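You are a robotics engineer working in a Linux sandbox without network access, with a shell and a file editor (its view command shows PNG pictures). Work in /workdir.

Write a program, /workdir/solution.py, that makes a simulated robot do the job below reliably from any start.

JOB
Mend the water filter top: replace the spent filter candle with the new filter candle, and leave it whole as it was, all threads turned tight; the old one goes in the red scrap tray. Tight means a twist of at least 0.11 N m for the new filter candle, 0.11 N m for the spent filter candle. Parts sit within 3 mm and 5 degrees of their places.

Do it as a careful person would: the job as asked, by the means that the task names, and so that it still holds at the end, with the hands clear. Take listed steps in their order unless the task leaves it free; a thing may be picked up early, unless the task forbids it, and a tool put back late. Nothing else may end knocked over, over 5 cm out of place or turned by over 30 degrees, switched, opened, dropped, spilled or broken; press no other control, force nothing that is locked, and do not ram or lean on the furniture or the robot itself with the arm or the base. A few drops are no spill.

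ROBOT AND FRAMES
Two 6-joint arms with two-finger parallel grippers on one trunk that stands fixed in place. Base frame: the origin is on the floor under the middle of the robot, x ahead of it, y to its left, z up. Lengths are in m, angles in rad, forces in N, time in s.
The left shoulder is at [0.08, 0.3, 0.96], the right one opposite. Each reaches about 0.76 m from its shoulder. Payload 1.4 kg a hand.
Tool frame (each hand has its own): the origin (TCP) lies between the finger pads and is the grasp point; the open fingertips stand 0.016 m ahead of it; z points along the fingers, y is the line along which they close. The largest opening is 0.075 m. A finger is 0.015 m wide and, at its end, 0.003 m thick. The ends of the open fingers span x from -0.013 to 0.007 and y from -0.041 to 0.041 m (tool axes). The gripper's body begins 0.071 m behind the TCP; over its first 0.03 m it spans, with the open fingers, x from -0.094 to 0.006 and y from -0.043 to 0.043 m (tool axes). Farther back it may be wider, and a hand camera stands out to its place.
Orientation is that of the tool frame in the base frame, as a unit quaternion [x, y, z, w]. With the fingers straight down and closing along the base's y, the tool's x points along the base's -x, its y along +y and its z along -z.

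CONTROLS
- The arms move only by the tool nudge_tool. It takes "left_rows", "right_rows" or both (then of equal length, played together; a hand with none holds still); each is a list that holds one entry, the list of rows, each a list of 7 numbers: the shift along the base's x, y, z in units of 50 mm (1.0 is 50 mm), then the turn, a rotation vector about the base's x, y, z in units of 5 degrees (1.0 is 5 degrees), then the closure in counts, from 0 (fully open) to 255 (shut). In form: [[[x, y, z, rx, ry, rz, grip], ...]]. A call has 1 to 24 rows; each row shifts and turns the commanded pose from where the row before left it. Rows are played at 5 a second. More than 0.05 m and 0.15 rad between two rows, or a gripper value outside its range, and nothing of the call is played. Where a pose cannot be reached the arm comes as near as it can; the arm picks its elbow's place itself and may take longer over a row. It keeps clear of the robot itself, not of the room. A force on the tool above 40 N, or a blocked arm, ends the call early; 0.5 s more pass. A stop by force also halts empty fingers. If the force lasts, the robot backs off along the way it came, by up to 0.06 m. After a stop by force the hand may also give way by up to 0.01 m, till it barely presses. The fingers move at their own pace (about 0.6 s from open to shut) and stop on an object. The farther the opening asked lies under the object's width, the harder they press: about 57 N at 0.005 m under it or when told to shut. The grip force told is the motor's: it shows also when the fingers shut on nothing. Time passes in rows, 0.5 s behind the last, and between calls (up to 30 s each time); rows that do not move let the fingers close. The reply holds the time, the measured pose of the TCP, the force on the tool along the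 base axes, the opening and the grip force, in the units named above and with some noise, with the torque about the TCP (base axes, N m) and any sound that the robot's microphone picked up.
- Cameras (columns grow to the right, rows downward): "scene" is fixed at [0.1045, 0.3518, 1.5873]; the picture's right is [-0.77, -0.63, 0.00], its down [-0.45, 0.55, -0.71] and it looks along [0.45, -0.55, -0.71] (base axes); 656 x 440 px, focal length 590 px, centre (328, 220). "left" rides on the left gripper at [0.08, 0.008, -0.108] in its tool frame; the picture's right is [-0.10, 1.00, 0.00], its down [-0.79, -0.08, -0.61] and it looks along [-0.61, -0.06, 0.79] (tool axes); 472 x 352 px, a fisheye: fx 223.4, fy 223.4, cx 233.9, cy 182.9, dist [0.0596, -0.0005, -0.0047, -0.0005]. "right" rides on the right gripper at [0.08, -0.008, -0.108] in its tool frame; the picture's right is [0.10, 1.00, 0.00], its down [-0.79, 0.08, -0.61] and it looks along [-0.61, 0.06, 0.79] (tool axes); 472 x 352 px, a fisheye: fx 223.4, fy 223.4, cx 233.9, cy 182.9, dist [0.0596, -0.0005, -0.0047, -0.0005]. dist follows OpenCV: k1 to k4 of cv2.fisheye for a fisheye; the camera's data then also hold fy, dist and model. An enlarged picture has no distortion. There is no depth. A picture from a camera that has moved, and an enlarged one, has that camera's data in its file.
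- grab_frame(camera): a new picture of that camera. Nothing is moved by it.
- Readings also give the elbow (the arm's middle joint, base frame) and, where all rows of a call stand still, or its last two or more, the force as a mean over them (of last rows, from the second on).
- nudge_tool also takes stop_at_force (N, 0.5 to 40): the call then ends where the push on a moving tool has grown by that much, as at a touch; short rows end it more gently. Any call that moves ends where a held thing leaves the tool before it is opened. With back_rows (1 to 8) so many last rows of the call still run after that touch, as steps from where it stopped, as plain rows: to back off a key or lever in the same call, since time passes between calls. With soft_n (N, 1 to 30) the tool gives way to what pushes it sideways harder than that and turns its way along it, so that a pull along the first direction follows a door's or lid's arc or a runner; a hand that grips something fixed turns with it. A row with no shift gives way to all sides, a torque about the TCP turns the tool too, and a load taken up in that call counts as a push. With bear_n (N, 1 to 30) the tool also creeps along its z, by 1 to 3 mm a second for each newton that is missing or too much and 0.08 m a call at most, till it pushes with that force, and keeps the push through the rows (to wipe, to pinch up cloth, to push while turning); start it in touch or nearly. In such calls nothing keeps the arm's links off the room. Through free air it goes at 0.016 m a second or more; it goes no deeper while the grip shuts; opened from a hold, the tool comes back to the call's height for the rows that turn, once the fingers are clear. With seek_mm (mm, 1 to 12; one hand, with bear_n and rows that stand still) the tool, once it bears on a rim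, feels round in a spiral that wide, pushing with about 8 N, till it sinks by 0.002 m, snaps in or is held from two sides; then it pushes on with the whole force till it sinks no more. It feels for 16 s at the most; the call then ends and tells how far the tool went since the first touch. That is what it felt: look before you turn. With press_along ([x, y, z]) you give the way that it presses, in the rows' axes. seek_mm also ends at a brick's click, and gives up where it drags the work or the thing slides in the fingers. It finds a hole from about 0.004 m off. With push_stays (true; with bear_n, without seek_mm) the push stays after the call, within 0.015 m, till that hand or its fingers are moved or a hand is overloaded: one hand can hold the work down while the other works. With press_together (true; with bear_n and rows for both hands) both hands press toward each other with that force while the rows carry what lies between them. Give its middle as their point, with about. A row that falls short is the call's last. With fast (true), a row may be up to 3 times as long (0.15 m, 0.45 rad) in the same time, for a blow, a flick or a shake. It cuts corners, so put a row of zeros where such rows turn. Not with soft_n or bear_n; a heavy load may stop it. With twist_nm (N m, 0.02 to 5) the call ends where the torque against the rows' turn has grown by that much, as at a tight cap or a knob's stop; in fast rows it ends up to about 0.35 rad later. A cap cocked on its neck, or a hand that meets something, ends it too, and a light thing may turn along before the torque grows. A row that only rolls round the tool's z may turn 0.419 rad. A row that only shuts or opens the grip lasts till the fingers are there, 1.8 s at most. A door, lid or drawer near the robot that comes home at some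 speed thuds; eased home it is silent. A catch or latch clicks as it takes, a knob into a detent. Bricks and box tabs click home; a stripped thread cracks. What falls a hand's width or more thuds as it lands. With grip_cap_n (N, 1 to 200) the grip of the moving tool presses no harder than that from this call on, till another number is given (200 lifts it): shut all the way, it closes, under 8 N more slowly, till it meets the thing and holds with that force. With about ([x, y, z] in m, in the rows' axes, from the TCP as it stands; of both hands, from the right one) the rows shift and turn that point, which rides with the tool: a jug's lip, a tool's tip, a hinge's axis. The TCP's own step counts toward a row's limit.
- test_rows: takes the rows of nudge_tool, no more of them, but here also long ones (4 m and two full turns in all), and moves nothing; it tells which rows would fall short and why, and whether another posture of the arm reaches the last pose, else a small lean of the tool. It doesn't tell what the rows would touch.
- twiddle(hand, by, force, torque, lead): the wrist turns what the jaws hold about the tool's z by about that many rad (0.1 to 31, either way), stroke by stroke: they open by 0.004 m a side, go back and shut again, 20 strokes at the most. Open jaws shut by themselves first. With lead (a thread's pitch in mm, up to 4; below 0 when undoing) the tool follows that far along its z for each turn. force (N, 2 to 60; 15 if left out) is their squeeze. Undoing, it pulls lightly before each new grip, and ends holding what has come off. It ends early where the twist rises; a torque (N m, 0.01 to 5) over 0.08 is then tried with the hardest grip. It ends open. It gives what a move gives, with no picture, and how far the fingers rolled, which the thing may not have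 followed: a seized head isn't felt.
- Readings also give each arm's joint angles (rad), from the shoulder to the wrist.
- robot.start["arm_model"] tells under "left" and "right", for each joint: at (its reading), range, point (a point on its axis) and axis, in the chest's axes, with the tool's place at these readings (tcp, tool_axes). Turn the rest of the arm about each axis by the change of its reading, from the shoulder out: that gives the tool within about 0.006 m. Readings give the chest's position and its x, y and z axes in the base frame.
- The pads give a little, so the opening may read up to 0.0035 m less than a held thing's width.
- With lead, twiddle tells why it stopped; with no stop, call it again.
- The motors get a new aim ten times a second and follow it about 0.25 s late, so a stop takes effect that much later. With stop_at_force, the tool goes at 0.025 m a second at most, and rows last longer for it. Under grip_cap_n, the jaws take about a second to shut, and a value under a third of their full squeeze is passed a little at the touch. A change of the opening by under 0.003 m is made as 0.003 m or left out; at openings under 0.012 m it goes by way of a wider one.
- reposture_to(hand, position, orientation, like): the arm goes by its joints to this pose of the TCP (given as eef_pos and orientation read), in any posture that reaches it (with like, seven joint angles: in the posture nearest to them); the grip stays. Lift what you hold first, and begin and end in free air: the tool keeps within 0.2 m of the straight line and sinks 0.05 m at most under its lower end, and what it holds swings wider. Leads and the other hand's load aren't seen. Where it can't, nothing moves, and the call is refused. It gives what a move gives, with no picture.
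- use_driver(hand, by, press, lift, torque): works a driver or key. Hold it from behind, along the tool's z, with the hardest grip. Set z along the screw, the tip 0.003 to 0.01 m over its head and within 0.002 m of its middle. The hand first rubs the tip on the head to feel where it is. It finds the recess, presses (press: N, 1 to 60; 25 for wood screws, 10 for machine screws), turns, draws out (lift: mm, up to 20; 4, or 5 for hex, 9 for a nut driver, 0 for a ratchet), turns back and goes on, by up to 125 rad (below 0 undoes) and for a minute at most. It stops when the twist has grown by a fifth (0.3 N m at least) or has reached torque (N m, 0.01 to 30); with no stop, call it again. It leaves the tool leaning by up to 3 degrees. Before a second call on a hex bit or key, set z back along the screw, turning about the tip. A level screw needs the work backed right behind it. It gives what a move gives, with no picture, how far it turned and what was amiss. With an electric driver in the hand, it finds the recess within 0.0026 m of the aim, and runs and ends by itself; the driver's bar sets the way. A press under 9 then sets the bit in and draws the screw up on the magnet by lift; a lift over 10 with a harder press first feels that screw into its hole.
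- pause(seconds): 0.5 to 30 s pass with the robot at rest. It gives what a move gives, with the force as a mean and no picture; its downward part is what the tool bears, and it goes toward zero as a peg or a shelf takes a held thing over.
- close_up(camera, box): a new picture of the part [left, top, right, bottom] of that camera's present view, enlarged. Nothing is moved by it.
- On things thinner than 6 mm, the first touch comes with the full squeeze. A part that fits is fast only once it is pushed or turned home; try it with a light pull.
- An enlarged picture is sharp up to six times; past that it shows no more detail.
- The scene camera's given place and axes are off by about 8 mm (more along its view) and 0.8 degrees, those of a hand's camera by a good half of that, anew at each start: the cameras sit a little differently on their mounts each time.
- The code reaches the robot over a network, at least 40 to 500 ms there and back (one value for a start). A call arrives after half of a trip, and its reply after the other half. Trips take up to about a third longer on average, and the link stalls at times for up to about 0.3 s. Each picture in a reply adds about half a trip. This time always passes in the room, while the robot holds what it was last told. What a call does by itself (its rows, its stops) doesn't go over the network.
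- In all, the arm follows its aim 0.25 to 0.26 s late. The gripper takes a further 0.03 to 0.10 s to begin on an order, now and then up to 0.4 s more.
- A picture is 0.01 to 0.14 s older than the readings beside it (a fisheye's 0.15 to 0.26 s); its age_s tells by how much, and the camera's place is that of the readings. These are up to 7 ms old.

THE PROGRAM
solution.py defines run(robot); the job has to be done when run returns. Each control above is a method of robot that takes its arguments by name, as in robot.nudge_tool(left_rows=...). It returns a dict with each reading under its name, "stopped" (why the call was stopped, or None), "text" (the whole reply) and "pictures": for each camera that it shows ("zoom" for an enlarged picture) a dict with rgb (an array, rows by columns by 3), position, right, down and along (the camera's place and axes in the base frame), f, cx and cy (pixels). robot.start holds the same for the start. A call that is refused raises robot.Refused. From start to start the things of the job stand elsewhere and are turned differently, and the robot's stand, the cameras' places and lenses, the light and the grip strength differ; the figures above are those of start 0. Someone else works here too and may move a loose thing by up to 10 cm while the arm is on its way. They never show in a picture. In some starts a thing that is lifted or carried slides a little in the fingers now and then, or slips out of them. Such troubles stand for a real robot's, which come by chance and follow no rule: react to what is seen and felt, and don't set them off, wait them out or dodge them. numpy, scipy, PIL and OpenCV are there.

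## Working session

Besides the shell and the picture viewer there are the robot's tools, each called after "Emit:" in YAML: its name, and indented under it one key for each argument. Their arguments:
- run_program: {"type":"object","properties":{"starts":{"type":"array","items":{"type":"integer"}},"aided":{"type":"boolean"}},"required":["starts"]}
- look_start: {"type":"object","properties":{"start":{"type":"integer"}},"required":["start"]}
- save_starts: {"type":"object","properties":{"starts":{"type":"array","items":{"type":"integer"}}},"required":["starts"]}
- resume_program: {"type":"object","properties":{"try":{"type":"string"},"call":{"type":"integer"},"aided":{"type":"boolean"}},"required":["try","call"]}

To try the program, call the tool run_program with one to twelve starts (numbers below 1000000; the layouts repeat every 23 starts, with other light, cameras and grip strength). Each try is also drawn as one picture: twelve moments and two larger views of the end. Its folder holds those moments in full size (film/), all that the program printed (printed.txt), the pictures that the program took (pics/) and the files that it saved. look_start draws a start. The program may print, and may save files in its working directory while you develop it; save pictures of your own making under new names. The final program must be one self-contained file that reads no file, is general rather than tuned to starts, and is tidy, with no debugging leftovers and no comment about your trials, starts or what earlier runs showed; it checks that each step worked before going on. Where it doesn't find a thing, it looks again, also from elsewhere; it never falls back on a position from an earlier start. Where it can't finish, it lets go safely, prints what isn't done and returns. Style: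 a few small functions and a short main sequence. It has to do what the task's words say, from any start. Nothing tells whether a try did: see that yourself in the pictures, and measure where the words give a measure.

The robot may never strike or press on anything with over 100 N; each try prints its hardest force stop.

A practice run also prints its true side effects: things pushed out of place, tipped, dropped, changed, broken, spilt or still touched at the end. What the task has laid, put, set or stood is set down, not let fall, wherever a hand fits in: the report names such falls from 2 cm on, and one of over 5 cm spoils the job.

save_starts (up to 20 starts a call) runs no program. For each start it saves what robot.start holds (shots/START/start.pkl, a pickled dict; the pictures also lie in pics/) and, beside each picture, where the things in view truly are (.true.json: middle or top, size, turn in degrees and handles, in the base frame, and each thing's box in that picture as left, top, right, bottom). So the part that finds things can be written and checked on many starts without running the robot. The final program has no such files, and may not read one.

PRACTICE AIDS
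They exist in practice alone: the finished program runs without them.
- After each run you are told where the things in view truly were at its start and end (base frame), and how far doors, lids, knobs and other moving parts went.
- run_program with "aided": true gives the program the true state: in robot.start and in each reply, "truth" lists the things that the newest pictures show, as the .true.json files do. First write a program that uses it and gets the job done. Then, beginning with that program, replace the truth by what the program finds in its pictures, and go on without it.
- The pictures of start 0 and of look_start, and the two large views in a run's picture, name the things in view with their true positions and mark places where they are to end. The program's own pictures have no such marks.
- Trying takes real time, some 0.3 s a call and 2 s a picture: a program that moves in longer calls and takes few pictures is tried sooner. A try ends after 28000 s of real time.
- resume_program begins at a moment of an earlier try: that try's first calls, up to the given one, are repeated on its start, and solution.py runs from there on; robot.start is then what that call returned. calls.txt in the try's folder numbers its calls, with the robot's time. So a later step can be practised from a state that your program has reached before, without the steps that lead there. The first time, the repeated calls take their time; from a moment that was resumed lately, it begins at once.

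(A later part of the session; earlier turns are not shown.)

Emit:
run_program:
  starts: [416,421,434,419,429,422,423,424,425,426,427,428]
  aided: true

```text
start 416: the program ran to its end; ended at 446 s after 239 calls; force stops 0; side effects: fl candle is still touched; picture: runs/035_start416/film.png
truly, at the start (base frame, m): chamber lid middle [0.497, -0.21, 0.889], turned -90.0 degrees; new filter candle middle [0.46, 0.299, 0.774], turned 96.0 degrees; red scrap tray top [0.426, 0.114, 0.751], turned 137.0 degrees; scrap tray middle [0.426, 0.114, 0.762], turned 47.0 degrees
truly, at the end (base frame, m): candle cage middle [0.359, -0.212, 0.794], turned -85.0 degrees; strainer dish middle [0.391, -0.359, 0.757], turned -113.0 degrees; carbon cartridge middle [0.391, -0.36, 0.766], turned -113.0 degrees; chamber lid middle [0.359, -0.559, 0.76], turned -144.0 degrees; new filter candle middle [0.405, -0.017, 0.957], turned 170.0 degrees; spent filter candle middle [0.497, -0.21, 0.795], turned -90.0 degrees; red scrap tray top [0.426, 0.114, 0.751], turned 137.0 degrees; filter work board middle [0.497, -0.01, 0.748], turned -90.0 degrees; scrap tray middle [0.426, 0.114, 0.762], turned 47.0 degrees; filter chamber middle [0.497, -0.21, 0.808], turned -90.0 degrees; leaflet middle [0.778, -0.01, 0.868], turned -90.0 degrees
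mode swing
fell T[ 96. -16.  27.] y-17 t95
injected slip
calls 240 pictures 43 time 445.9 real 1156
recovered

start 421: the program ran to its end; ended at 332 s after 216 calls; force stops 0; side effects: fl candle is still touched; picture: runs/035_start421/film.png
truly, at the start (base frame, m): chamber lid middle [0.397, -0.26, 0.889], turned -90.0 degrees; new filter candle middle [0.408, 0.266, 0.774], turned -18.0 degrees; red scrap tray top [0.431, -0.011, 0.751], turned -139.0 degrees; filter chamber middle [0.397, -0.26, 0.808], turned -90.0 degrees; washing basket middle [0.47, 0.555, 0.78], turned 0.0 degrees; green school t-shirt middle [0.473, 0.561, 0.769], its own corners (two of the hem, then the upper outer ends) [[0.486, 0.528, 0.745], [0.49, 0.554, 0.74], [0.558, 0.619, 0.74], [0.371, 0.534, 0.74]], the middle of its top edge [0.455, 0.605, 0.741], 22% lying open; filter work board middle [0.397, -0.06, 0.748], turned -90.0 degrees; scrap tray middle [0.431, -0.011, 0.762], turned 131.0 degrees
truly, at the end (base frame, m): candle cage middle [0.312, -0.153, 0.794], turned -66.0 degrees; strainer dish middle [0.358, -0.44, 0.757], turned -125.0 degrees; carbon cartridge middle [0.358, -0.44, 0.766], turned -125.0 degrees; chamber lid middle [0.256, -0.61, 0.76], turned -159.0 degrees; new filter candle middle [0.416, -0.018, 0.949], turned 142.0 degrees; spent filter candle middle [0.397, -0.26, 0.795], turned -90.0 degrees; red scrap tray top [0.422, -0.028, 0.751], turned -139.0 degrees; scrap tray middle [0.422, -0.028, 0.762], turned 131.0 degrees; filter work board middle [0.397, -0.06, 0.748], turned -90.0 degrees; filter chamber middle [0.397, -0.26, 0.808], turned -90.0 degrees; leaflet middle [0.678, -0.06, 0.868], turned -90.0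 degrees
mode swing
fell T[163. 107.  26.] y164 t94
injected slip
calls 217 pictures 41 time 331.8 real 890
recovered

start 434: the program ran to its end; ended at 536 s after 274 calls; force stops 0; side effects: fl candle is still touched; picture: runs/035_start434/film.png
truly, at the start (base frame, m): chamber lid middle [0.547, -0.26, 0.889], turned -90.0 degrees; new filter candle middle [0.472, 0.099, 0.774], turned 168.0 degrees; red scrap tray top [0.411, -0.071, 0.751], turned 47.0 degrees; scrap tray middle [0.411, -0.071, 0.762], turned -43.0 degrees; filter chamber middle [0.547, -0.26, 0.808], turned -90.0 degrees; filter work board middle [0.547, -0.06, 0.748], turned -90.0 degrees
truly, at the end (base frame, m): candle cage middle [0.408, -0.261, 0.794], turned -89.0 degrees; strainer dish middle [0.435, -0.407, 0.757], turned -111.0 degrees; new filter candle middle [0.509, 0.024, 0.781], turned 1.0 degrees; spent filter candle middle [0.55, -0.256, 0.795], turned -90.0 degrees; red scrap tray top [0.403, -0.076, 0.751], turned 50.0 degrees; filter work board middle [0.547, -0.06, 0.748], turned -90.0 degrees; scrap tray middle [0.403, -0.076, 0.762], turned -40.0 degrees; filter chamber middle [0.55, -0.256, 0.808], turned -90.0 degrees; leaflet middle [0.828, -0.06, 0.868], turned -90.0 degrees; green school t-shirt middle [0.623, 0.561, 0.769], its own corners (two of the hem, then the upper outer ends) [[0.636, 0.528, 0.745], [0.64, 0.554, 0.74], [0.708, 0.619, 0.74], [0.521, 0.534, 0.74]], the middle of its top edge [0.605, 0.605, 0.741], 22% lying open; washing basket middle [0.62, 0.555, 0.78], turned 0.0 degrees
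mode swing
fell T[153.  -3.  27.] y130 t95
injected slip
the new candle is not where it was
the new candle is not where it was
the new candle has to be gripped anew
calls 275 pictures 52 time 535.6 real 1535
recovered

start 419: the program ran to its end; ended at 713 s after 402 calls; force stops 0; side effects: fl candle is still touched; picture: runs/035_start419/film.png
truly, at the start (base frame, m): chamber lid middle [0.497, -0.31, 0.889], turned -90.0 degrees; new filter candle middle [0.484, 0.198, 0.774], turned -46.0 degrees; red scrap tray top [0.41, 0.018, 0.751], turned 10.0 degrees; filter chamber middle [0.497, -0.31, 0.808], turned -90.0 degrees; filter work board middle [0.497, -0.11, 0.748], turned -90.0 degrees; scrap tray middle [0.41, 0.018, 0.762], turned -80.0 degrees; washing basket middle [0.57, 0.505, 0.78], turned 0.0 degrees; green school t-shirt middle [0.573, 0.511, 0.769], its own corners (two of the hem, then the upper outer ends) [[0.586, 0.478, 0.745], [0.59, 0.504, 0.74], [0.658, 0.569, 0.74], [0.471, 0.484, 0.74]], the middle of its top edge [0.555, 0.555, 0.741], 22% lying open
truly, at the end (base frame, m): candle cage middle [0.355, -0.306, 0.794], turned -90.0 degrees; strainer dish middle [0.371, -0.454, 0.757], turned -115.0 degrees; carbon cartridge middle [0.371, -0.453, 0.766], turned -115.0 degrees; chamber lid middle [0.349, -0.653, 0.76], turned -139.0 degrees; new filter candle middle [0.41, -0.022, 0.951], turned 82.0 degrees; spent filter candle middle [0.406, 0.015, 0.785], turned 3.0 degrees; red scrap tray top [0.411, 0.018, 0.751], turned 9.0 degrees; scrap tray middle [0.411, 0.018, 0.762], turned -81.0 degrees; filter work board middle [0.497, -0.11, 0.748], turned -90.0 degrees; filter chamber middle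 [0.496, -0.303, 0.808], turned -93.0 degrees; leaflet middle [0.778, -0.11, 0.868], turned -90.0 degrees
mode right
stopped in row 9 (right hand): the held thing left the tool; the commanded pose is now the measured one
fell T[   4. -155.   43.] y43 t76
injected slip
stopped in row 6 (right hand): the held thing left the tool; the commanded pose is now the measured one
calls 403 pictures 62 time 713.0 real 1797
recovered

start 429: the program ran to its end; ended at 1319 s after 497 calls; force stops 0; side effects: none; picture: runs/035_start429/film.png
truly, at the start (base frame, m): chamber lid middle [0.497, -0.21, 0.889], turned -90.0 degrees; new filter candle middle [0.464, 0.258, 0.774], turned -17.0 degrees; red scrap tray top [0.4, 0.022, 0.751], turned 27.0 degrees; scrap tray middle [0.4, 0.022, 0.762], turned -63.0 degrees
truly, at the end (base frame, m): candle cage middle [0.358, -0.214, 0.794], turned -86.0 degrees; strainer dish middle [0.387, -0.359, 0.757], turned -113.0 degrees; carbon cartridge middle [0.387, -0.359, 0.766], turned -113.0 degrees; chamber lid middle [0.358, -0.559, 0.76], turned -144.0 degrees; new filter candle middle [0.453, -0.231, 0.791], turned 152.0 degrees; spent filter candle middle [0.401, 0.023, 0.785], turned -60.0 degrees; red scrap tray top [0.401, 0.023, 0.751], turned 27.0 degrees; filter chamber middle [0.498, -0.21, 0.808], turned -90.0 degrees; scrap tray middle [0.401, 0.023, 0.762], turned -63.0 degrees; filter work board middle [0.497, -0.01, 0.748], turned -90.0 degrees
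mode right
fell T[ -44. -221.   44.] y152 t21
injected slip
the new candle is not to be found
the new candle is not to be found
the new candle is not to be found
the new candle is not to be found
Stopped: the new candle is not to be found. Not done: fit the new candle; screw it tight; put back the cage; put back the dish; put back the lid
calls 498 pictures 99 time 1319.4 real 3512

start 422: the program ran to its end; ended at 442 s after 256 calls; force stops 0; side effects: fl candle is still touched; picture: runs/035_start422/film.png
truly, at the start (base frame, m): chamber lid middle [0.497, -0.36, 0.889], turned -90.0 degrees; new filter candle middle [0.502, 0.064, 0.774], turned 17.0 degrees; red scrap tray top [0.493, -0.172, 0.751], turned -68.0 degrees; filter chamber middle [0.497, -0.36, 0.808], turned -90.0 degrees; green school t-shirt middle [0.573, 0.461, 0.769], its own corners (two of the hem, then the upper outer ends) [[0.586, 0.428, 0.745], [0.59, 0.454, 0.74], [0.658, 0.519, 0.74], [0.471, 0.434, 0.74]], the middle of its top edge [0.555, 0.505, 0.741], 22% lying open; washing basket middle [0.57, 0.455, 0.78], turned 0.0 degrees; scrap tray middle [0.493, -0.172, 0.762], turned -158.0 degrees
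truly, at the end (base frame, m): candle cage middle [0.354, -0.356, 0.794], turned -94.0 degrees; strainer dish middle [0.371, -0.503, 0.757], turned -116.0 degrees; carbon cartridge middle [0.371, -0.503, 0.766], turned -116.0 degrees; chamber lid middle [0.35, -0.702, 0.76], turned -137.0 degrees; new filter candle middle [0.417, -0.021, 0.946], turned 29.0 degrees; spent filter candle middle [0.497, -0.36, 0.795], turned -90.0 degrees; red scrap tray top [0.499, -0.186, 0.751], turned -69.0 degrees; filter work board middle [0.497, -0.16, 0.748], turned -90.0 degrees; scrap tray middle [0.499, -0.186, 0.762], turned -159.0 degrees; filter chamber middle [0.497, -0.36, 0.808], turned -90.0 degrees; leaflet middle [0.778, -0.16, 0.868], turned -90.0 degrees
mode swing
fell T[-19.  62.  27.] y146 t95
injected slip
calls 257 pictures 49 time 442.2 real 1281
recovered

start 423: the program ran to its end; ended at 323 s after 182 calls; force stops 0; side effects: fl candle is still touched; picture: runs/035_start423/film.png
truly, at the start (base frame, m): chamber lid middle [0.547, -0.31, 0.889], turned -90.0 degrees; new filter candle middle [0.545, 0.16, 0.774], turned 94.0 degrees; red scrap tray top [0.477, 0.004, 0.751], turned -131.0 degrees; filter chamber middle [0.547, -0.31, 0.808], turned -90.0 degrees; filter work board middle [0.547, -0.11, 0.748], turned -90.0 degrees; scrap tray middle [0.477, 0.004, 0.762], turned 139.0 degrees
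truly, at the end (base frame, m): candle cage middle [0.404, -0.304, 0.794], turned -89.0 degrees; strainer dish middle [0.419, -0.452, 0.757], turned -110.0 degrees; new filter candle middle [0.466, -0.013, 0.785], turned 46.0 degrees; spent filter candle middle [0.547, -0.31, 0.795], turned -90.0 degrees; red scrap tray top [0.477, 0.003, 0.751], turned -131.0 degrees; scrap tray middle [0.477, 0.003, 0.762], turned 139.0 degrees; filter work board middle [0.547, -0.11, 0.748], turned -90.0 degrees; filter chamber middle [0.547, -0.31, 0.808], turned -90.0 degrees; leaflet middle [0.83, -0.094, 0.868], turned -90.0 degrees; green school t-shirt middle [0.623, 0.511, 0.769], its own corners (two of the hem, then the upper outer ends) [[0.636, 0.478, 0.745], [0.64, 0.504, 0.74], [0.708, 0.569, 0.74], [0.521, 0.484, 0.74]], the middle of its top edge [0.605, 0.555, 0.741], 22% lying open; washing basket middle [0.62, 0.505, 0.78], turned 0.0 degrees
mode swing
fell T[-83.  96.  38.] y47 t22
injected slip
calls 183 pictures 37 time 323.0 real 855
recovered

start 424: the program ran to its end; ended at 409 s after 217 calls; force stops 0; side effects: fl candle is still touched; picture: runs/035_start424/film.png
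truly, at the start (base frame, m): chamber lid middle [0.497, -0.26, 0.889], turned -90.0 degrees; new filter candle middle [0.497, 0.183, 0.774], turned 13.0 degrees; red scrap tray top [0.421, 0.029, 0.751], turned 159.0 degrees; filter chamber middle [0.497, -0.26, 0.808], turned -90.0 degrees; scrap tray middle [0.421, 0.029, 0.762], turned 69.0 degrees; filter work board middle [0.497, -0.06, 0.748], turned -90.0 degrees
truly, at the end (base frame, m): candle cage middle [0.36, -0.261, 0.794], turned -88.0 degrees; strainer dish middle [0.386, -0.409, 0.757], turned -114.0 degrees; carbon cartridge middle [0.386, -0.41, 0.766], turned -114.0 degrees; chamber lid middle [0.36, -0.608, 0.76], turned -142.0 degrees; new filter candle middle [0.423, -0.018, 0.949], turned -152.0 degrees; spent filter candle middle [0.497, -0.26, 0.795], turned -90.0 degrees; red scrap tray top [0.412, 0.018, 0.751], turned 161.0 degrees; scrap tray middle [0.412, 0.018, 0.762], turned 71.0 degrees; filter work board middle [0.497, -0.06, 0.748], turned -90.0 degrees; filter chamber middle [0.497, -0.26, 0.808], turned -90.0 degrees; leaflet middle [0.778, -0.06, 0.868], turned -90.0 degrees
mode swing
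fell T[ 89. 172.  27.] y121 t95
injected slip
calls 218 pictures 42 time 409.2 real 1004
recovered

start 425: the program ran to its end; ended at 349 s after 211 calls; force stops 0; side effects: fl candle is still touched; picture: runs/035_start425/film.png
truly, at the start (base frame, m): chamber lid middle [0.447, -0.31, 0.889], turned -90.0 degrees; new filter candle middle [0.429, 0.233, 0.774], turned 8.0 degrees; red scrap tray top [0.417, 0.002, 0.751], turned -36.0 degrees; filter chamber middle [0.447, -0.31, 0.808], turned -90.0 degrees; filter work board middle [0.447, -0.11, 0.748], turned -90.0 degrees; green school t-shirt middle [0.523, 0.511, 0.769], its own corners (two of the hem, then the upper outer ends) [[0.536, 0.478, 0.745], [0.54, 0.504, 0.74], [0.608, 0.569, 0.74], [0.421, 0.484, 0.74]], the middle of its top edge [0.505, 0.555, 0.741], 22% lying open; washing basket middle [0.52, 0.505, 0.78], turned 0.0 degrees; scrap tray middle [0.417, 0.002, 0.762], turned -126.0 degrees
truly, at the end (base frame, m): candle cage middle [0.326, -0.237, 0.794], turned -75.0 degrees; strainer dish middle [0.322, -0.455, 0.757], turned -120.0 degrees; carbon cartridge middle [0.322, -0.455, 0.766], turned -120.0 degrees; chamber lid middle [0.3, -0.654, 0.76], turned -145.0 degrees; new filter candle middle [0.415, -0.022, 0.952], turned -4.0 degrees; spent filter candle middle [0.447, -0.31, 0.795], turned -90.0 degrees; red scrap tray top [0.432, -0.003, 0.751], turned -48.0 degrees; scrap tray middle [0.432, -0.003, 0.762], turned -138.0 degrees; filter work board middle [0.447, -0.11, 0.748], turned -90.0 degrees; filter chamber middle [0.447, -0.31, 0.808], turned -90.0 degrees; leaflet middle [0.728, -0.11, 0.868], turned -90.0 degrees
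mode swing
fell T[-11.  99.  31.] y121 t95
injected slip
calls 212 pictures 40 time 349.3 real 900
recovered

start 426: the program ran to its end; ended at 508 s after 296 calls; force stops 0; side effects: fl candle is still touched; picture: runs/035_start426/film.png
truly, at the start (base frame, m): chamber lid middle [0.547, -0.36, 0.889], turned -90.0 degrees; new filter candle middle [0.505, 0.043, 0.774], turned -77.0 degrees; red scrap tray top [0.546, -0.078, 0.751], turned 120.0 degrees; filter chamber middle [0.547, -0.36, 0.808], turned -90.0 degrees; filter work board middle [0.547, -0.16, 0.748], turned -90.0 degrees; scrap tray middle [0.546, -0.078, 0.762], turned 30.0 degrees; washing basket middle [0.62, 0.455, 0.78], turned 0.0 degrees; green school t-shirt middle [0.623, 0.461, 0.769], its own corners (two of the hem, then the upper outer ends) [[0.636, 0.428, 0.745], [0.64, 0.454, 0.74], [0.708, 0.519, 0.74], [0.521, 0.434, 0.74]], the middle of its top edge [0.605, 0.505, 0.741], 22% lying open
truly, at the end (base frame, m): candle cage middle [0.404, -0.356, 0.794], turned -92.0 degrees; strainer dish middle [0.421, -0.502, 0.757], turned -113.0 degrees; chamber lid middle [0.4, -0.701, 0.76], turned -134.0 degrees; new filter candle middle [0.424, -0.029, 0.948], turned 120.0 degrees; spent filter candle middle [0.547, -0.36, 0.795], turned -90.0 degrees; red scrap tray top [0.563, -0.106, 0.751], turned 132.0 degrees; scrap tray middle [0.563, -0.106, 0.762], turned 42.0 degrees; filter work board middle [0.547, -0.16, 0.748], turned -90.0 degrees; filter chamber middle [0.547, -0.36, 0.808], turned -90.0 degrees; leaflet middle [0.829, -0.172, 0.868], turned -90.0 degrees
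mode swing
fell T[-40. 151.  27.] y17 t95
injected slip
stopped in row 7 (left hand): the held thing left the tool; the commanded pose is now the measured one
stopped in row 7 (right hand): the held thing left the tool; the commanded pose is now the measured one
calls 297 pictures 50 time 508.5 real 1350
recovered

start 427: the program ran to its end; ended at 648 s after 384 calls; force stops 0; side effects: fl candle is still touched; picture: runs/035_start427/film.png
truly, at the start (base frame, m): chamber lid middle [0.447, -0.26, 0.889], turned -90.0 degrees; new filter candle middle [0.489, 0.004, 0.774], turned 130.0 degrees; red scrap tray top [0.316, -0.023, 0.751], turned 47.0 degrees; filter chamber middle [0.447, -0.26, 0.808], turned -90.0 degrees; scrap tray middle [0.316, -0.023, 0.762], turned -43.0 degrees; filter work board middle [0.447, -0.06, 0.748], turned -90.0 degrees; washing basket middle [0.52, 0.555, 0.78], turned 0.0 degrees; green school t-shirt middle [0.523, 0.561, 0.769], its own corners (two of the hem, then the upper outer ends) [[0.536, 0.528, 0.745], [0.54, 0.554, 0.74], [0.608, 0.619, 0.74], [0.421, 0.534, 0.74]], the middle of its top edge [0.505, 0.605, 0.741], 22% lying open
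truly, at the end (base frame, m): candle cage middle [0.33, -0.201, 0.794], turned -75.0 degrees; strainer dish middle [0.341, -0.41, 0.757], turned -120.0 degrees; carbon cartridge middle [0.341, -0.411, 0.766], turned -120.0 degrees; chamber lid middle [0.309, -0.61, 0.76], turned -150.0 degrees; new filter candle middle [0.42, -0.024, 0.944], turned -44.0 degrees; spent filter candle middle [0.308, -0.023, 0.785], turned -51.0 degrees; red scrap tray top [0.308, -0.023, 0.751], turned 47.0 degrees; filter work board middle [0.447, -0.06, 0.748], turned -90.0 degrees; scrap tray middle [0.308, -0.023, 0.762], turned -43.0 degrees; filter chamber middle [0.446, -0.259, 0.808], turned -90.0 degrees; leaflet middle [0.728, -0.06, 0.868], turned -90.0 degrees
mode right
stopped in row 6 (left hand): the held thing left the tool; the commanded pose is now the measured one
fell T[ 8. 63. 27.] y94 t95
injected slip
calls 385 pictures 61 time 647.6 real 1637
recovered

start 428: the program ran to its end; ended at 486 s after 261 calls; force stops 0; side effects: fl candle is still touched; picture: runs/035_start428/film.png
truly, at the start (base frame, m): chamber lid middle [0.447, -0.26, 0.889], turned -90.0 degrees; new filter candle middle [0.43, 0.395, 0.769], turned -84.0 degrees; red scrap tray top [0.398, 0.102, 0.751], turned -61.0 degrees; scrap tray middle [0.398, 0.102, 0.762], turned -151.0 degrees; filter chamber middle [0.447, -0.26, 0.808], turned -90.0 degrees; washing basket middle [0.52, 0.557, 0.78], turned 0.0 degrees; green school t-shirt middle [0.523, 0.563, 0.769], its own corners (two of the hem, then the upper outer ends) [[0.536, 0.529, 0.745], [0.54, 0.556, 0.74], [0.609, 0.62, 0.74], [0.421, 0.536, 0.74]], the middle of its top edge [0.505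, 0.606, 0.741], 22% lying open
truly, at the end (base frame, m): candle cage middle [0.329, -0.202, 0.794], turned -75.0 degrees; strainer dish middle [0.338, -0.408, 0.757], turned -119.0 degrees; carbon cartridge middle [0.338, -0.409, 0.766], turned -119.0 degrees; chamber lid middle [0.306, -0.608, 0.76], turned -149.0 degrees; new filter candle middle [0.421, -0.022, 0.953], turned 171.0 degrees; spent filter candle middle [0.447, -0.26, 0.795], turned -90.0 degrees; red scrap tray top [0.398, 0.102, 0.751], turned -62.0 degrees; filter work board middle [0.447, -0.06, 0.748], turned -90.0 degrees; scrap tray middle [0.398, 0.102, 0.762], turned -152.0 degrees; filter chamber middle [0.447, -0.26, 0.808], turned -90.0 degrees; leaflet middle [0.731, -0.086, 0.868], turned -89.0 degrees
mode swing
fell T[-21. -48.  27.] y0 t95
injected slip
calls 262 pictures 49 time 486.0 real 1318
recovered
```

```bash
cd /workdir && ls && ls src dev runs | head -150 && wc -l src/* && awk 'length>120' src/* | head
```

```text
__pycache__
dev
mont.py
pics
runs
shots
solution.py
src
src_011
src_012
src_015
src_017
src_018
src_019
src_020
src_022
src_025
src_028
src_029
src_031
src_old
start0
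tmp
dev:
bl.py
bundle.py
cam.py
cm.py
d.sh
dr.py
dr2.py
e1.py
e2.py
e3.py
e4.py
e5.py
e6.py
e7.py
e8.py
ev.py
fv.py
ho.py
ih.py
inj.py
inj0.py
inj1.py
inj2.py
inj3.py
jm.py
jm2.py
jm3.py
jm4.py
jm5.py
kin.py
lg.py
lib.py
ma.sh
mg.py
mk.sh
mock.py
mock0.py
model0.py
o1.py
o2.py
o3.py
o4.py
o5.py
o6.py
o7.py
o8.py
off.py
p1.py
p2.py
p3.py
p4.py
pl.py
pp.py
reach.py
rec.py
rec2.py
s1.py
shape.py
slip.py
stiff.py
sum.py
sv.py
t1.py
t2.py
tm.py
tq.py
tq2.py
tr.py
vp.py
w1.py
w2.py
w3.py
w4.py
x9.py
xlib.py
yaw.py

runs:
002_start0
003_start0
004_start0
005_start0
006_start0
007_start0
008_start0
009_start0
010_start0
011_start0
011_start3
011_start7
012_start23
012_start24
012_start25
012_start26
012_start27
012_start28
012_start29
012_start30
012_start31
012_start32
012_start33
012_start34
013_start0
013_start3
014_start0
014_start3
014_start7
014_start8
015_start46
015_start47
015_start48
015_start49
015_start50
015_start51
015_start52
015_start53
015_start54
015_start55
015_start56
015_start57
016_start0
017_start69
017_start70
017_start71
017_start72
017_start73
017_start74
017_start75
017_start76
017_start77
017_start78
017_start79
017_start80
018_start100
018_start101
018_start102
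018_start103
018_start92
018_start93
018_start94
018_start95
018_start96
018_start97
018_start98
018_start99
019_start115
019_start116
019_start117
019_start118
   78 src/a_geom.py
  206 src/b_arm.py
  177 src/c_vision.py
  227 src/d_parts.py
  617 src/e_job.py
 1305 total
```

```bash
cd /workdir && cat src/a_geom* src/b_arm*
```

```text
"""Replace the spent candle of a water filter top and put the top together again.

Each arm first calibrates itself against the work board with its hand camera. Things are found by
fitting their outlines to that camera's pictures. The right arm takes the top apart and rebuilds it;
the left one picks up the new candle and hands it over.
"""
from contextlib import suppress

import cv2
import numpy as np
from scipy.linalg import block_diag
from scipy.ndimage import map_coordinates
from scipy.optimize import least_squares, lsq_linear
from scipy.spatial.transform import Rotation

DEG = np.pi / 180
UP = np.array([0.0, 0.0, 1.0])


class Trouble(Exception):
    """A step did not work."""


# ---------------------------------------------------------------- poses (4 x 4)

def pose(at=(0, 0, 0), turn=(0, 0, 0)):
    T = np.eye(4)
    T[:3, :3] = cv2.Rodrigues(np.array(turn, float))[0]
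    T[:3, 3] = at
    return T


def turn_of(T):
    return Rotation.from_matrix(T[:3, :3]).as_rotvec()


def inv(T):
    return np.linalg.inv(T)


def apply(T, points):
    return np.asarray(points) @ T[:3, :3].T + T[:3, 3]


def norm(v):
    return np.linalg.norm(v, axis=-1)


def unit(v):
    return v / (norm(v)[..., None] + 1e-12)


def step(A, B):
    """Shift and turn, in the outer axes, that lead from pose A to pose B."""
    return np.r_[B[:3, 3] - A[:3, 3], turn_of(B @ inv(A))]


def stepped(T, by):
    """T shifted and turned about its own origin, in the outer axes."""
    out = pose(turn=np.r_[by, 0, 0, 0][3:6]) @ T
    out[:3, 3] = T[:3, 3] + by[:3]
    return out


def raised(T, height):
    return stepped(T, height * UP)


def footprint(T):
    """The level pose on the board below T."""
    return pose(T[:3, 3] * [1, 1, 0], turn_of(T) * UP)


def pointing(at, heading, lean=0.0):
    """Fingers down with the camera behind them, then leant forward along the heading."""
    return pose(at, heading * UP) @ pose(turn=(0, np.pi - lean, 0))


# ---------------------------------------------------------------- arms

JOINTS = [0, 1, 3, 4, 5, 6]
FRICTION = np.array([0.27, 0.85, 0.8, 0.5, 0.55, 0.4]) * DEG  # how far each joint trails its aim
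JOINT_DOUBT = np.array([4, 0.7, 0.7, 4, 3, 4]) * DEG  # how far each joint may lie from its reading
STIFFNESS = np.array([80, 80, 80, 10, 10, 10])  # N m a radian
MARGIN = 0.025  # aims keep this far from the joints' limits, and targets twice as far
OPEN = 0.075
IN_FRONT = np.array([0.5, 0, 0.747])  # where the search for the work board begins
WAITING = np.array([0.3, 0.3, 1.02])  # where the left hand waits, and the right one opposite


def parts_of(way, pace):
    """Fractions that cut a way into rows of at most `pace` times the longest row."""
    count = int(max(norm(way[:3]) / 0.05, norm(way[3:]) / 0.15) / pace) + 1
    return np.arange(1, count + 1) / count


class Arm:
    """One arm, moved in the frame of the work board (origin in the middle of its top)."""

    def __init__(self, robot, side, readings):
        self.robot, self.side, self.readings = robot, side, readings
        self.mirror = np.array([1, 1 if side == "left" else -1, 1])
        model = robot.start["arm_model"][side]
        chest = np.array(robot.start["chest position"])
        self.rest = np.array(model["at"])[JOINTS]
        self.low, self.high = np.array(model["range"])[JOINTS].T + [[2 * MARGIN], [-2 * MARGIN]]
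        self.low[2] = 0.42  # the elbow is straight at about 0.15
        self.pivots = np.array(model["point"])[JOINTS] + chest
        self.axes = unit(np.array(model["axis"])[JOINTS])
        tool = Rotation.from_matrix(np.transpose(model["tool_axes"])).as_rotvec()
        self.tool = pose(model["tcp"] + chest, tool)
        self.errors = np.r_[np.zeros(6), -IN_FRONT]  # six joint offsets, then the shift from base to board
        self.known = self.errors  # the same without rough guesses, and its covariance
        self.doubt = np.diag(np.r_[JOINT_DOUBT, 0.2, 0.2, 0.01] ** 2)
        self.mount = self.told_mount(robot.start["pictures"][side])
        self.mount[:3, 3] = self.mirror * (0.08, 0.008, -0.108)
        self.command = self.read_pose()
        self.target, self.way = self.joints(), np.zeros(6)  # where each joint should be, and which way it last ran
        self.sag, self.friction = np.zeros(6), FRICTION
        self.grip = 0.0
        self.load, self.hold = None, None  # the part in the hand, and the tool's pose in that part's frame

    def read(self, name):
        return np.array(self.readings[f"{self.side}_{name}"])

    def read_pose(self):
        return pose(self.read("eef_pos"), Rotation.from_quat(self.read("orientation")).as_rotvec())

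    def told_mount(self, picture):
        axes = np.transpose([picture["right"], picture["down"], picture["along"]])
        return inv(self.read_pose()) @ pose(picture["position"], Rotation.from_matrix(axes).as_rotvec())

    def joints(self):
        return self.read("joint angles")[JOINTS]

    def gap(self):
        return float(self.read("finger_gap"))

    def chain(self, q):
        """Tool pose and Jacobian at the joint angles q."""
        T, axes, pivots = np.eye(4), [], []
        for axis, pivot, angle in zip(self.axes, self.pivots, q - self.rest):
            axes.append(T[:3, :3] @ axis)
            pivots.append(apply(T, pivot))
            joint = pose(turn=axis * angle)
            joint[:3, 3] = pivot - apply(joint, pivot)
            T = T @ joint
        T = T @ self.tool
        return T, np.c_[np.cross(axes, T[:3, 3] - pivots), axes].T

    def placed(self, q, errors=None):
        """Where the tool truly is at the joint readings q."""
        errors = self.errors if errors is None else errors
        return pose(errors[6:]) @ self.chain(q + errors[:6])[0]

    def where(self, errors=None):
        q = self.joints()
        return self.placed(q, errors) @ inv(self.chain(q)[0]) @ self.read_pose()

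    def solve(self, goal, q):
        """Joint readings that bring the tool nearest to the goal, and the room left to their limits."""
        goal = pose(-self.errors[6:]) @ goal
        weights = np.repeat([10.0, 1.0], 3)
        for _ in range(30):
            T, jacobian = self.chain(q + self.errors[:6])
            miss = weights * step(T, goal)
            if norm(miss) < 2e-4:
                return q, min((q - self.low).min(), (self.high - q).min())
            damped = np.vstack([weights[:, None] * jacobian, 0.03 * np.eye(6)])
            change = lsq_linear(damped, np.r_[miss, np.zeros(6)], (self.low - q, self.high - q), "bvls").x
            q = q + change * min(1, 0.4 / (abs(change).max() + 1e-9))
        return q, -norm(miss)

    def room(self, *goals):
        """The least room to the joint limits over these poses; below zero if one is out of reach."""
        return min(self.solve(goal, self.rest)[1] for goal in goals)

    def swing(self, goal):
        """Poses on the way to a goal by the joints, for large turns."""
        return [self.placed(q) for q in np.linspace(self.target, self.solve(goal, self.rest)[0], 6)[1:]]

    def home(self, outward=0.0):
        return pointing(self.mirror * (WAITING + [0, outward, 0]) + self.errors[6:], 0)

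    def carried(self):
        """The pose of the part in the hand."""
        return self.where() @ inv(self.hold)

    def shoulder(self):
        return self.pivots[0][:2] + self.errors[6:8]

    def heading(self, point):
        """Direction from the shoulder to a point."""
        x, y = point[:2] - self.shoulder()
        return np.arctan2(y, x)

    def aims(self, goals, pace, press):
        """Commanded poses, one a row, along straight lines through the goals, pressing down with that force."""
        here, turned_at, aims = self.placed(self.target), self.joints(), [self.command]
        for goal in goals:
            way = step(here, goal)
            for part in parts_of(way, 0.8 * pace):
                last, ran = self.target, self.way
                self.target = self.solve(stepped(here, way * part), last)[0]
                runs = abs(self.target - turned_at) > 0.0012
                self.way = np.where(runs, np.sign(self.target - turned_at), ran)
                turned_at = np.where(runs, self.target, turned_at)
                lead = self.sag + self.way * self.friction - press * self.chain(self.target)[1][2] / STIFFNESS
                turns_back = any(self.way != ran)  # then the lag is taken up before the tool sets off
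                for q in (last, self.target) if turns_back else (self.target,):
                    row = step(aims[-1], self.chain(np.clip(q + lead, self.low - MARGIN, self.high + MARGIN))[0])
                    aims += [stepped(aims[-1], row * share) for share in parts_of(row, 0.98)]
            here = goal
        return aims[1:] + aims[-1:]

    def rows(self, aims):
        rows = []
        for before, aim in zip([self.command] + aims, aims):
            way = step(before, aim)
            rows.append([*map(float, way / np.repeat([0.05, 5 * DEG], 3)), self.grip])
        return rows

    def call(self, control, **arguments):
        try:
            reply = getattr(self.robot, control)(**arguments)
        except self.robot.Refused as refusal:
            raise Trouble(f"a call was refused ({refusal})")
        self.readings.update(reply)
        return reply

    def play(self, aims, **options):
        for first in range(0, len(aims), 24):
            batch = aims[first:first + 24]
            reply = self.call("nudge_tool", **{f"{self.side}_rows": [self.rows(batch)]}, **options)
            if reply["stopped"] or "out of reach" in reply["text"]:
                self.start_afresh(reply["stopped"])
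                raise Trouble(reply["stopped"] or "a pose is out of reach")
            self.command = batch[-1]

    def start_afresh(self, stopped=False):
        """Make the measured pose the commanded one, as the robot does by itself after a stop."""
        measured = self.read_pose(), self.joints()
        if not stopped:
            self.call("reposture_to", hand=self.side, position=self.read("eef_pos").tolist(),
                      orientation=self.read("orientation").tolist(), like=self.read("joint angles").tolist())
        self.command, self.target = measured

    def push(self, *goals, pace=1.2, press=0):
        """Go through the goals; the soft joints give way to whatever the hand meets."""
        self.play(self.aims(goals, pace, press))

    def move(self, *goals, pace=1.2, within=1.0, tries=7):
        """Go through free air, learn what the joints trail by and correct till the readings are that close."""
        for _ in range(tries):
            self.push(*goals, pace=pace)
            if norm(step(self.where(), self.placed(self.target))[:3]) > 0.04:
                self.start_afresh()
                raise Trouble(f"the {self.side} hand is held back")
            short = self.target - self.joints()
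            self.sag = np.clip(self.sag + 0.5 * short, -3 * DEG, 3 * DEG)
            self.friction = np.clip(self.friction + 0.2 * short * self.way, FRICTION / 2, FRICTION * 2.5)
            goals = goals[-1:]
            miss = norm(step(self.where(), goals[0]) * [1, 1, 0.4, 0.03, 0.03, 0.03])
            if miss < within:
                return
        if miss > 0.03:
            raise Trouble(f"the {self.side} hand does not get there")

    def relax(self):
        """Stop pressing on anything: aim at where the joints are."""
        self.target, self.way = self.joints(), np.zeros(6)
        self.push(self.placed(self.target))

    def jaws(self, opening):
        self.grip = float(np.clip(255 * (1 - opening / OPEN), 0, 255))
        self.play([self.command], grip_cap_n=30)

    def look(self, hide=True):
        self.call("pause", seconds=0.5)  # a picture is older than the readings beside it
        picture = self.robot.grab_frame(camera=self.side)["pictures"][self.side]
        view = View(picture, self.where() @ self.mount)
        return hide_hand(view, self) if hide else view
```

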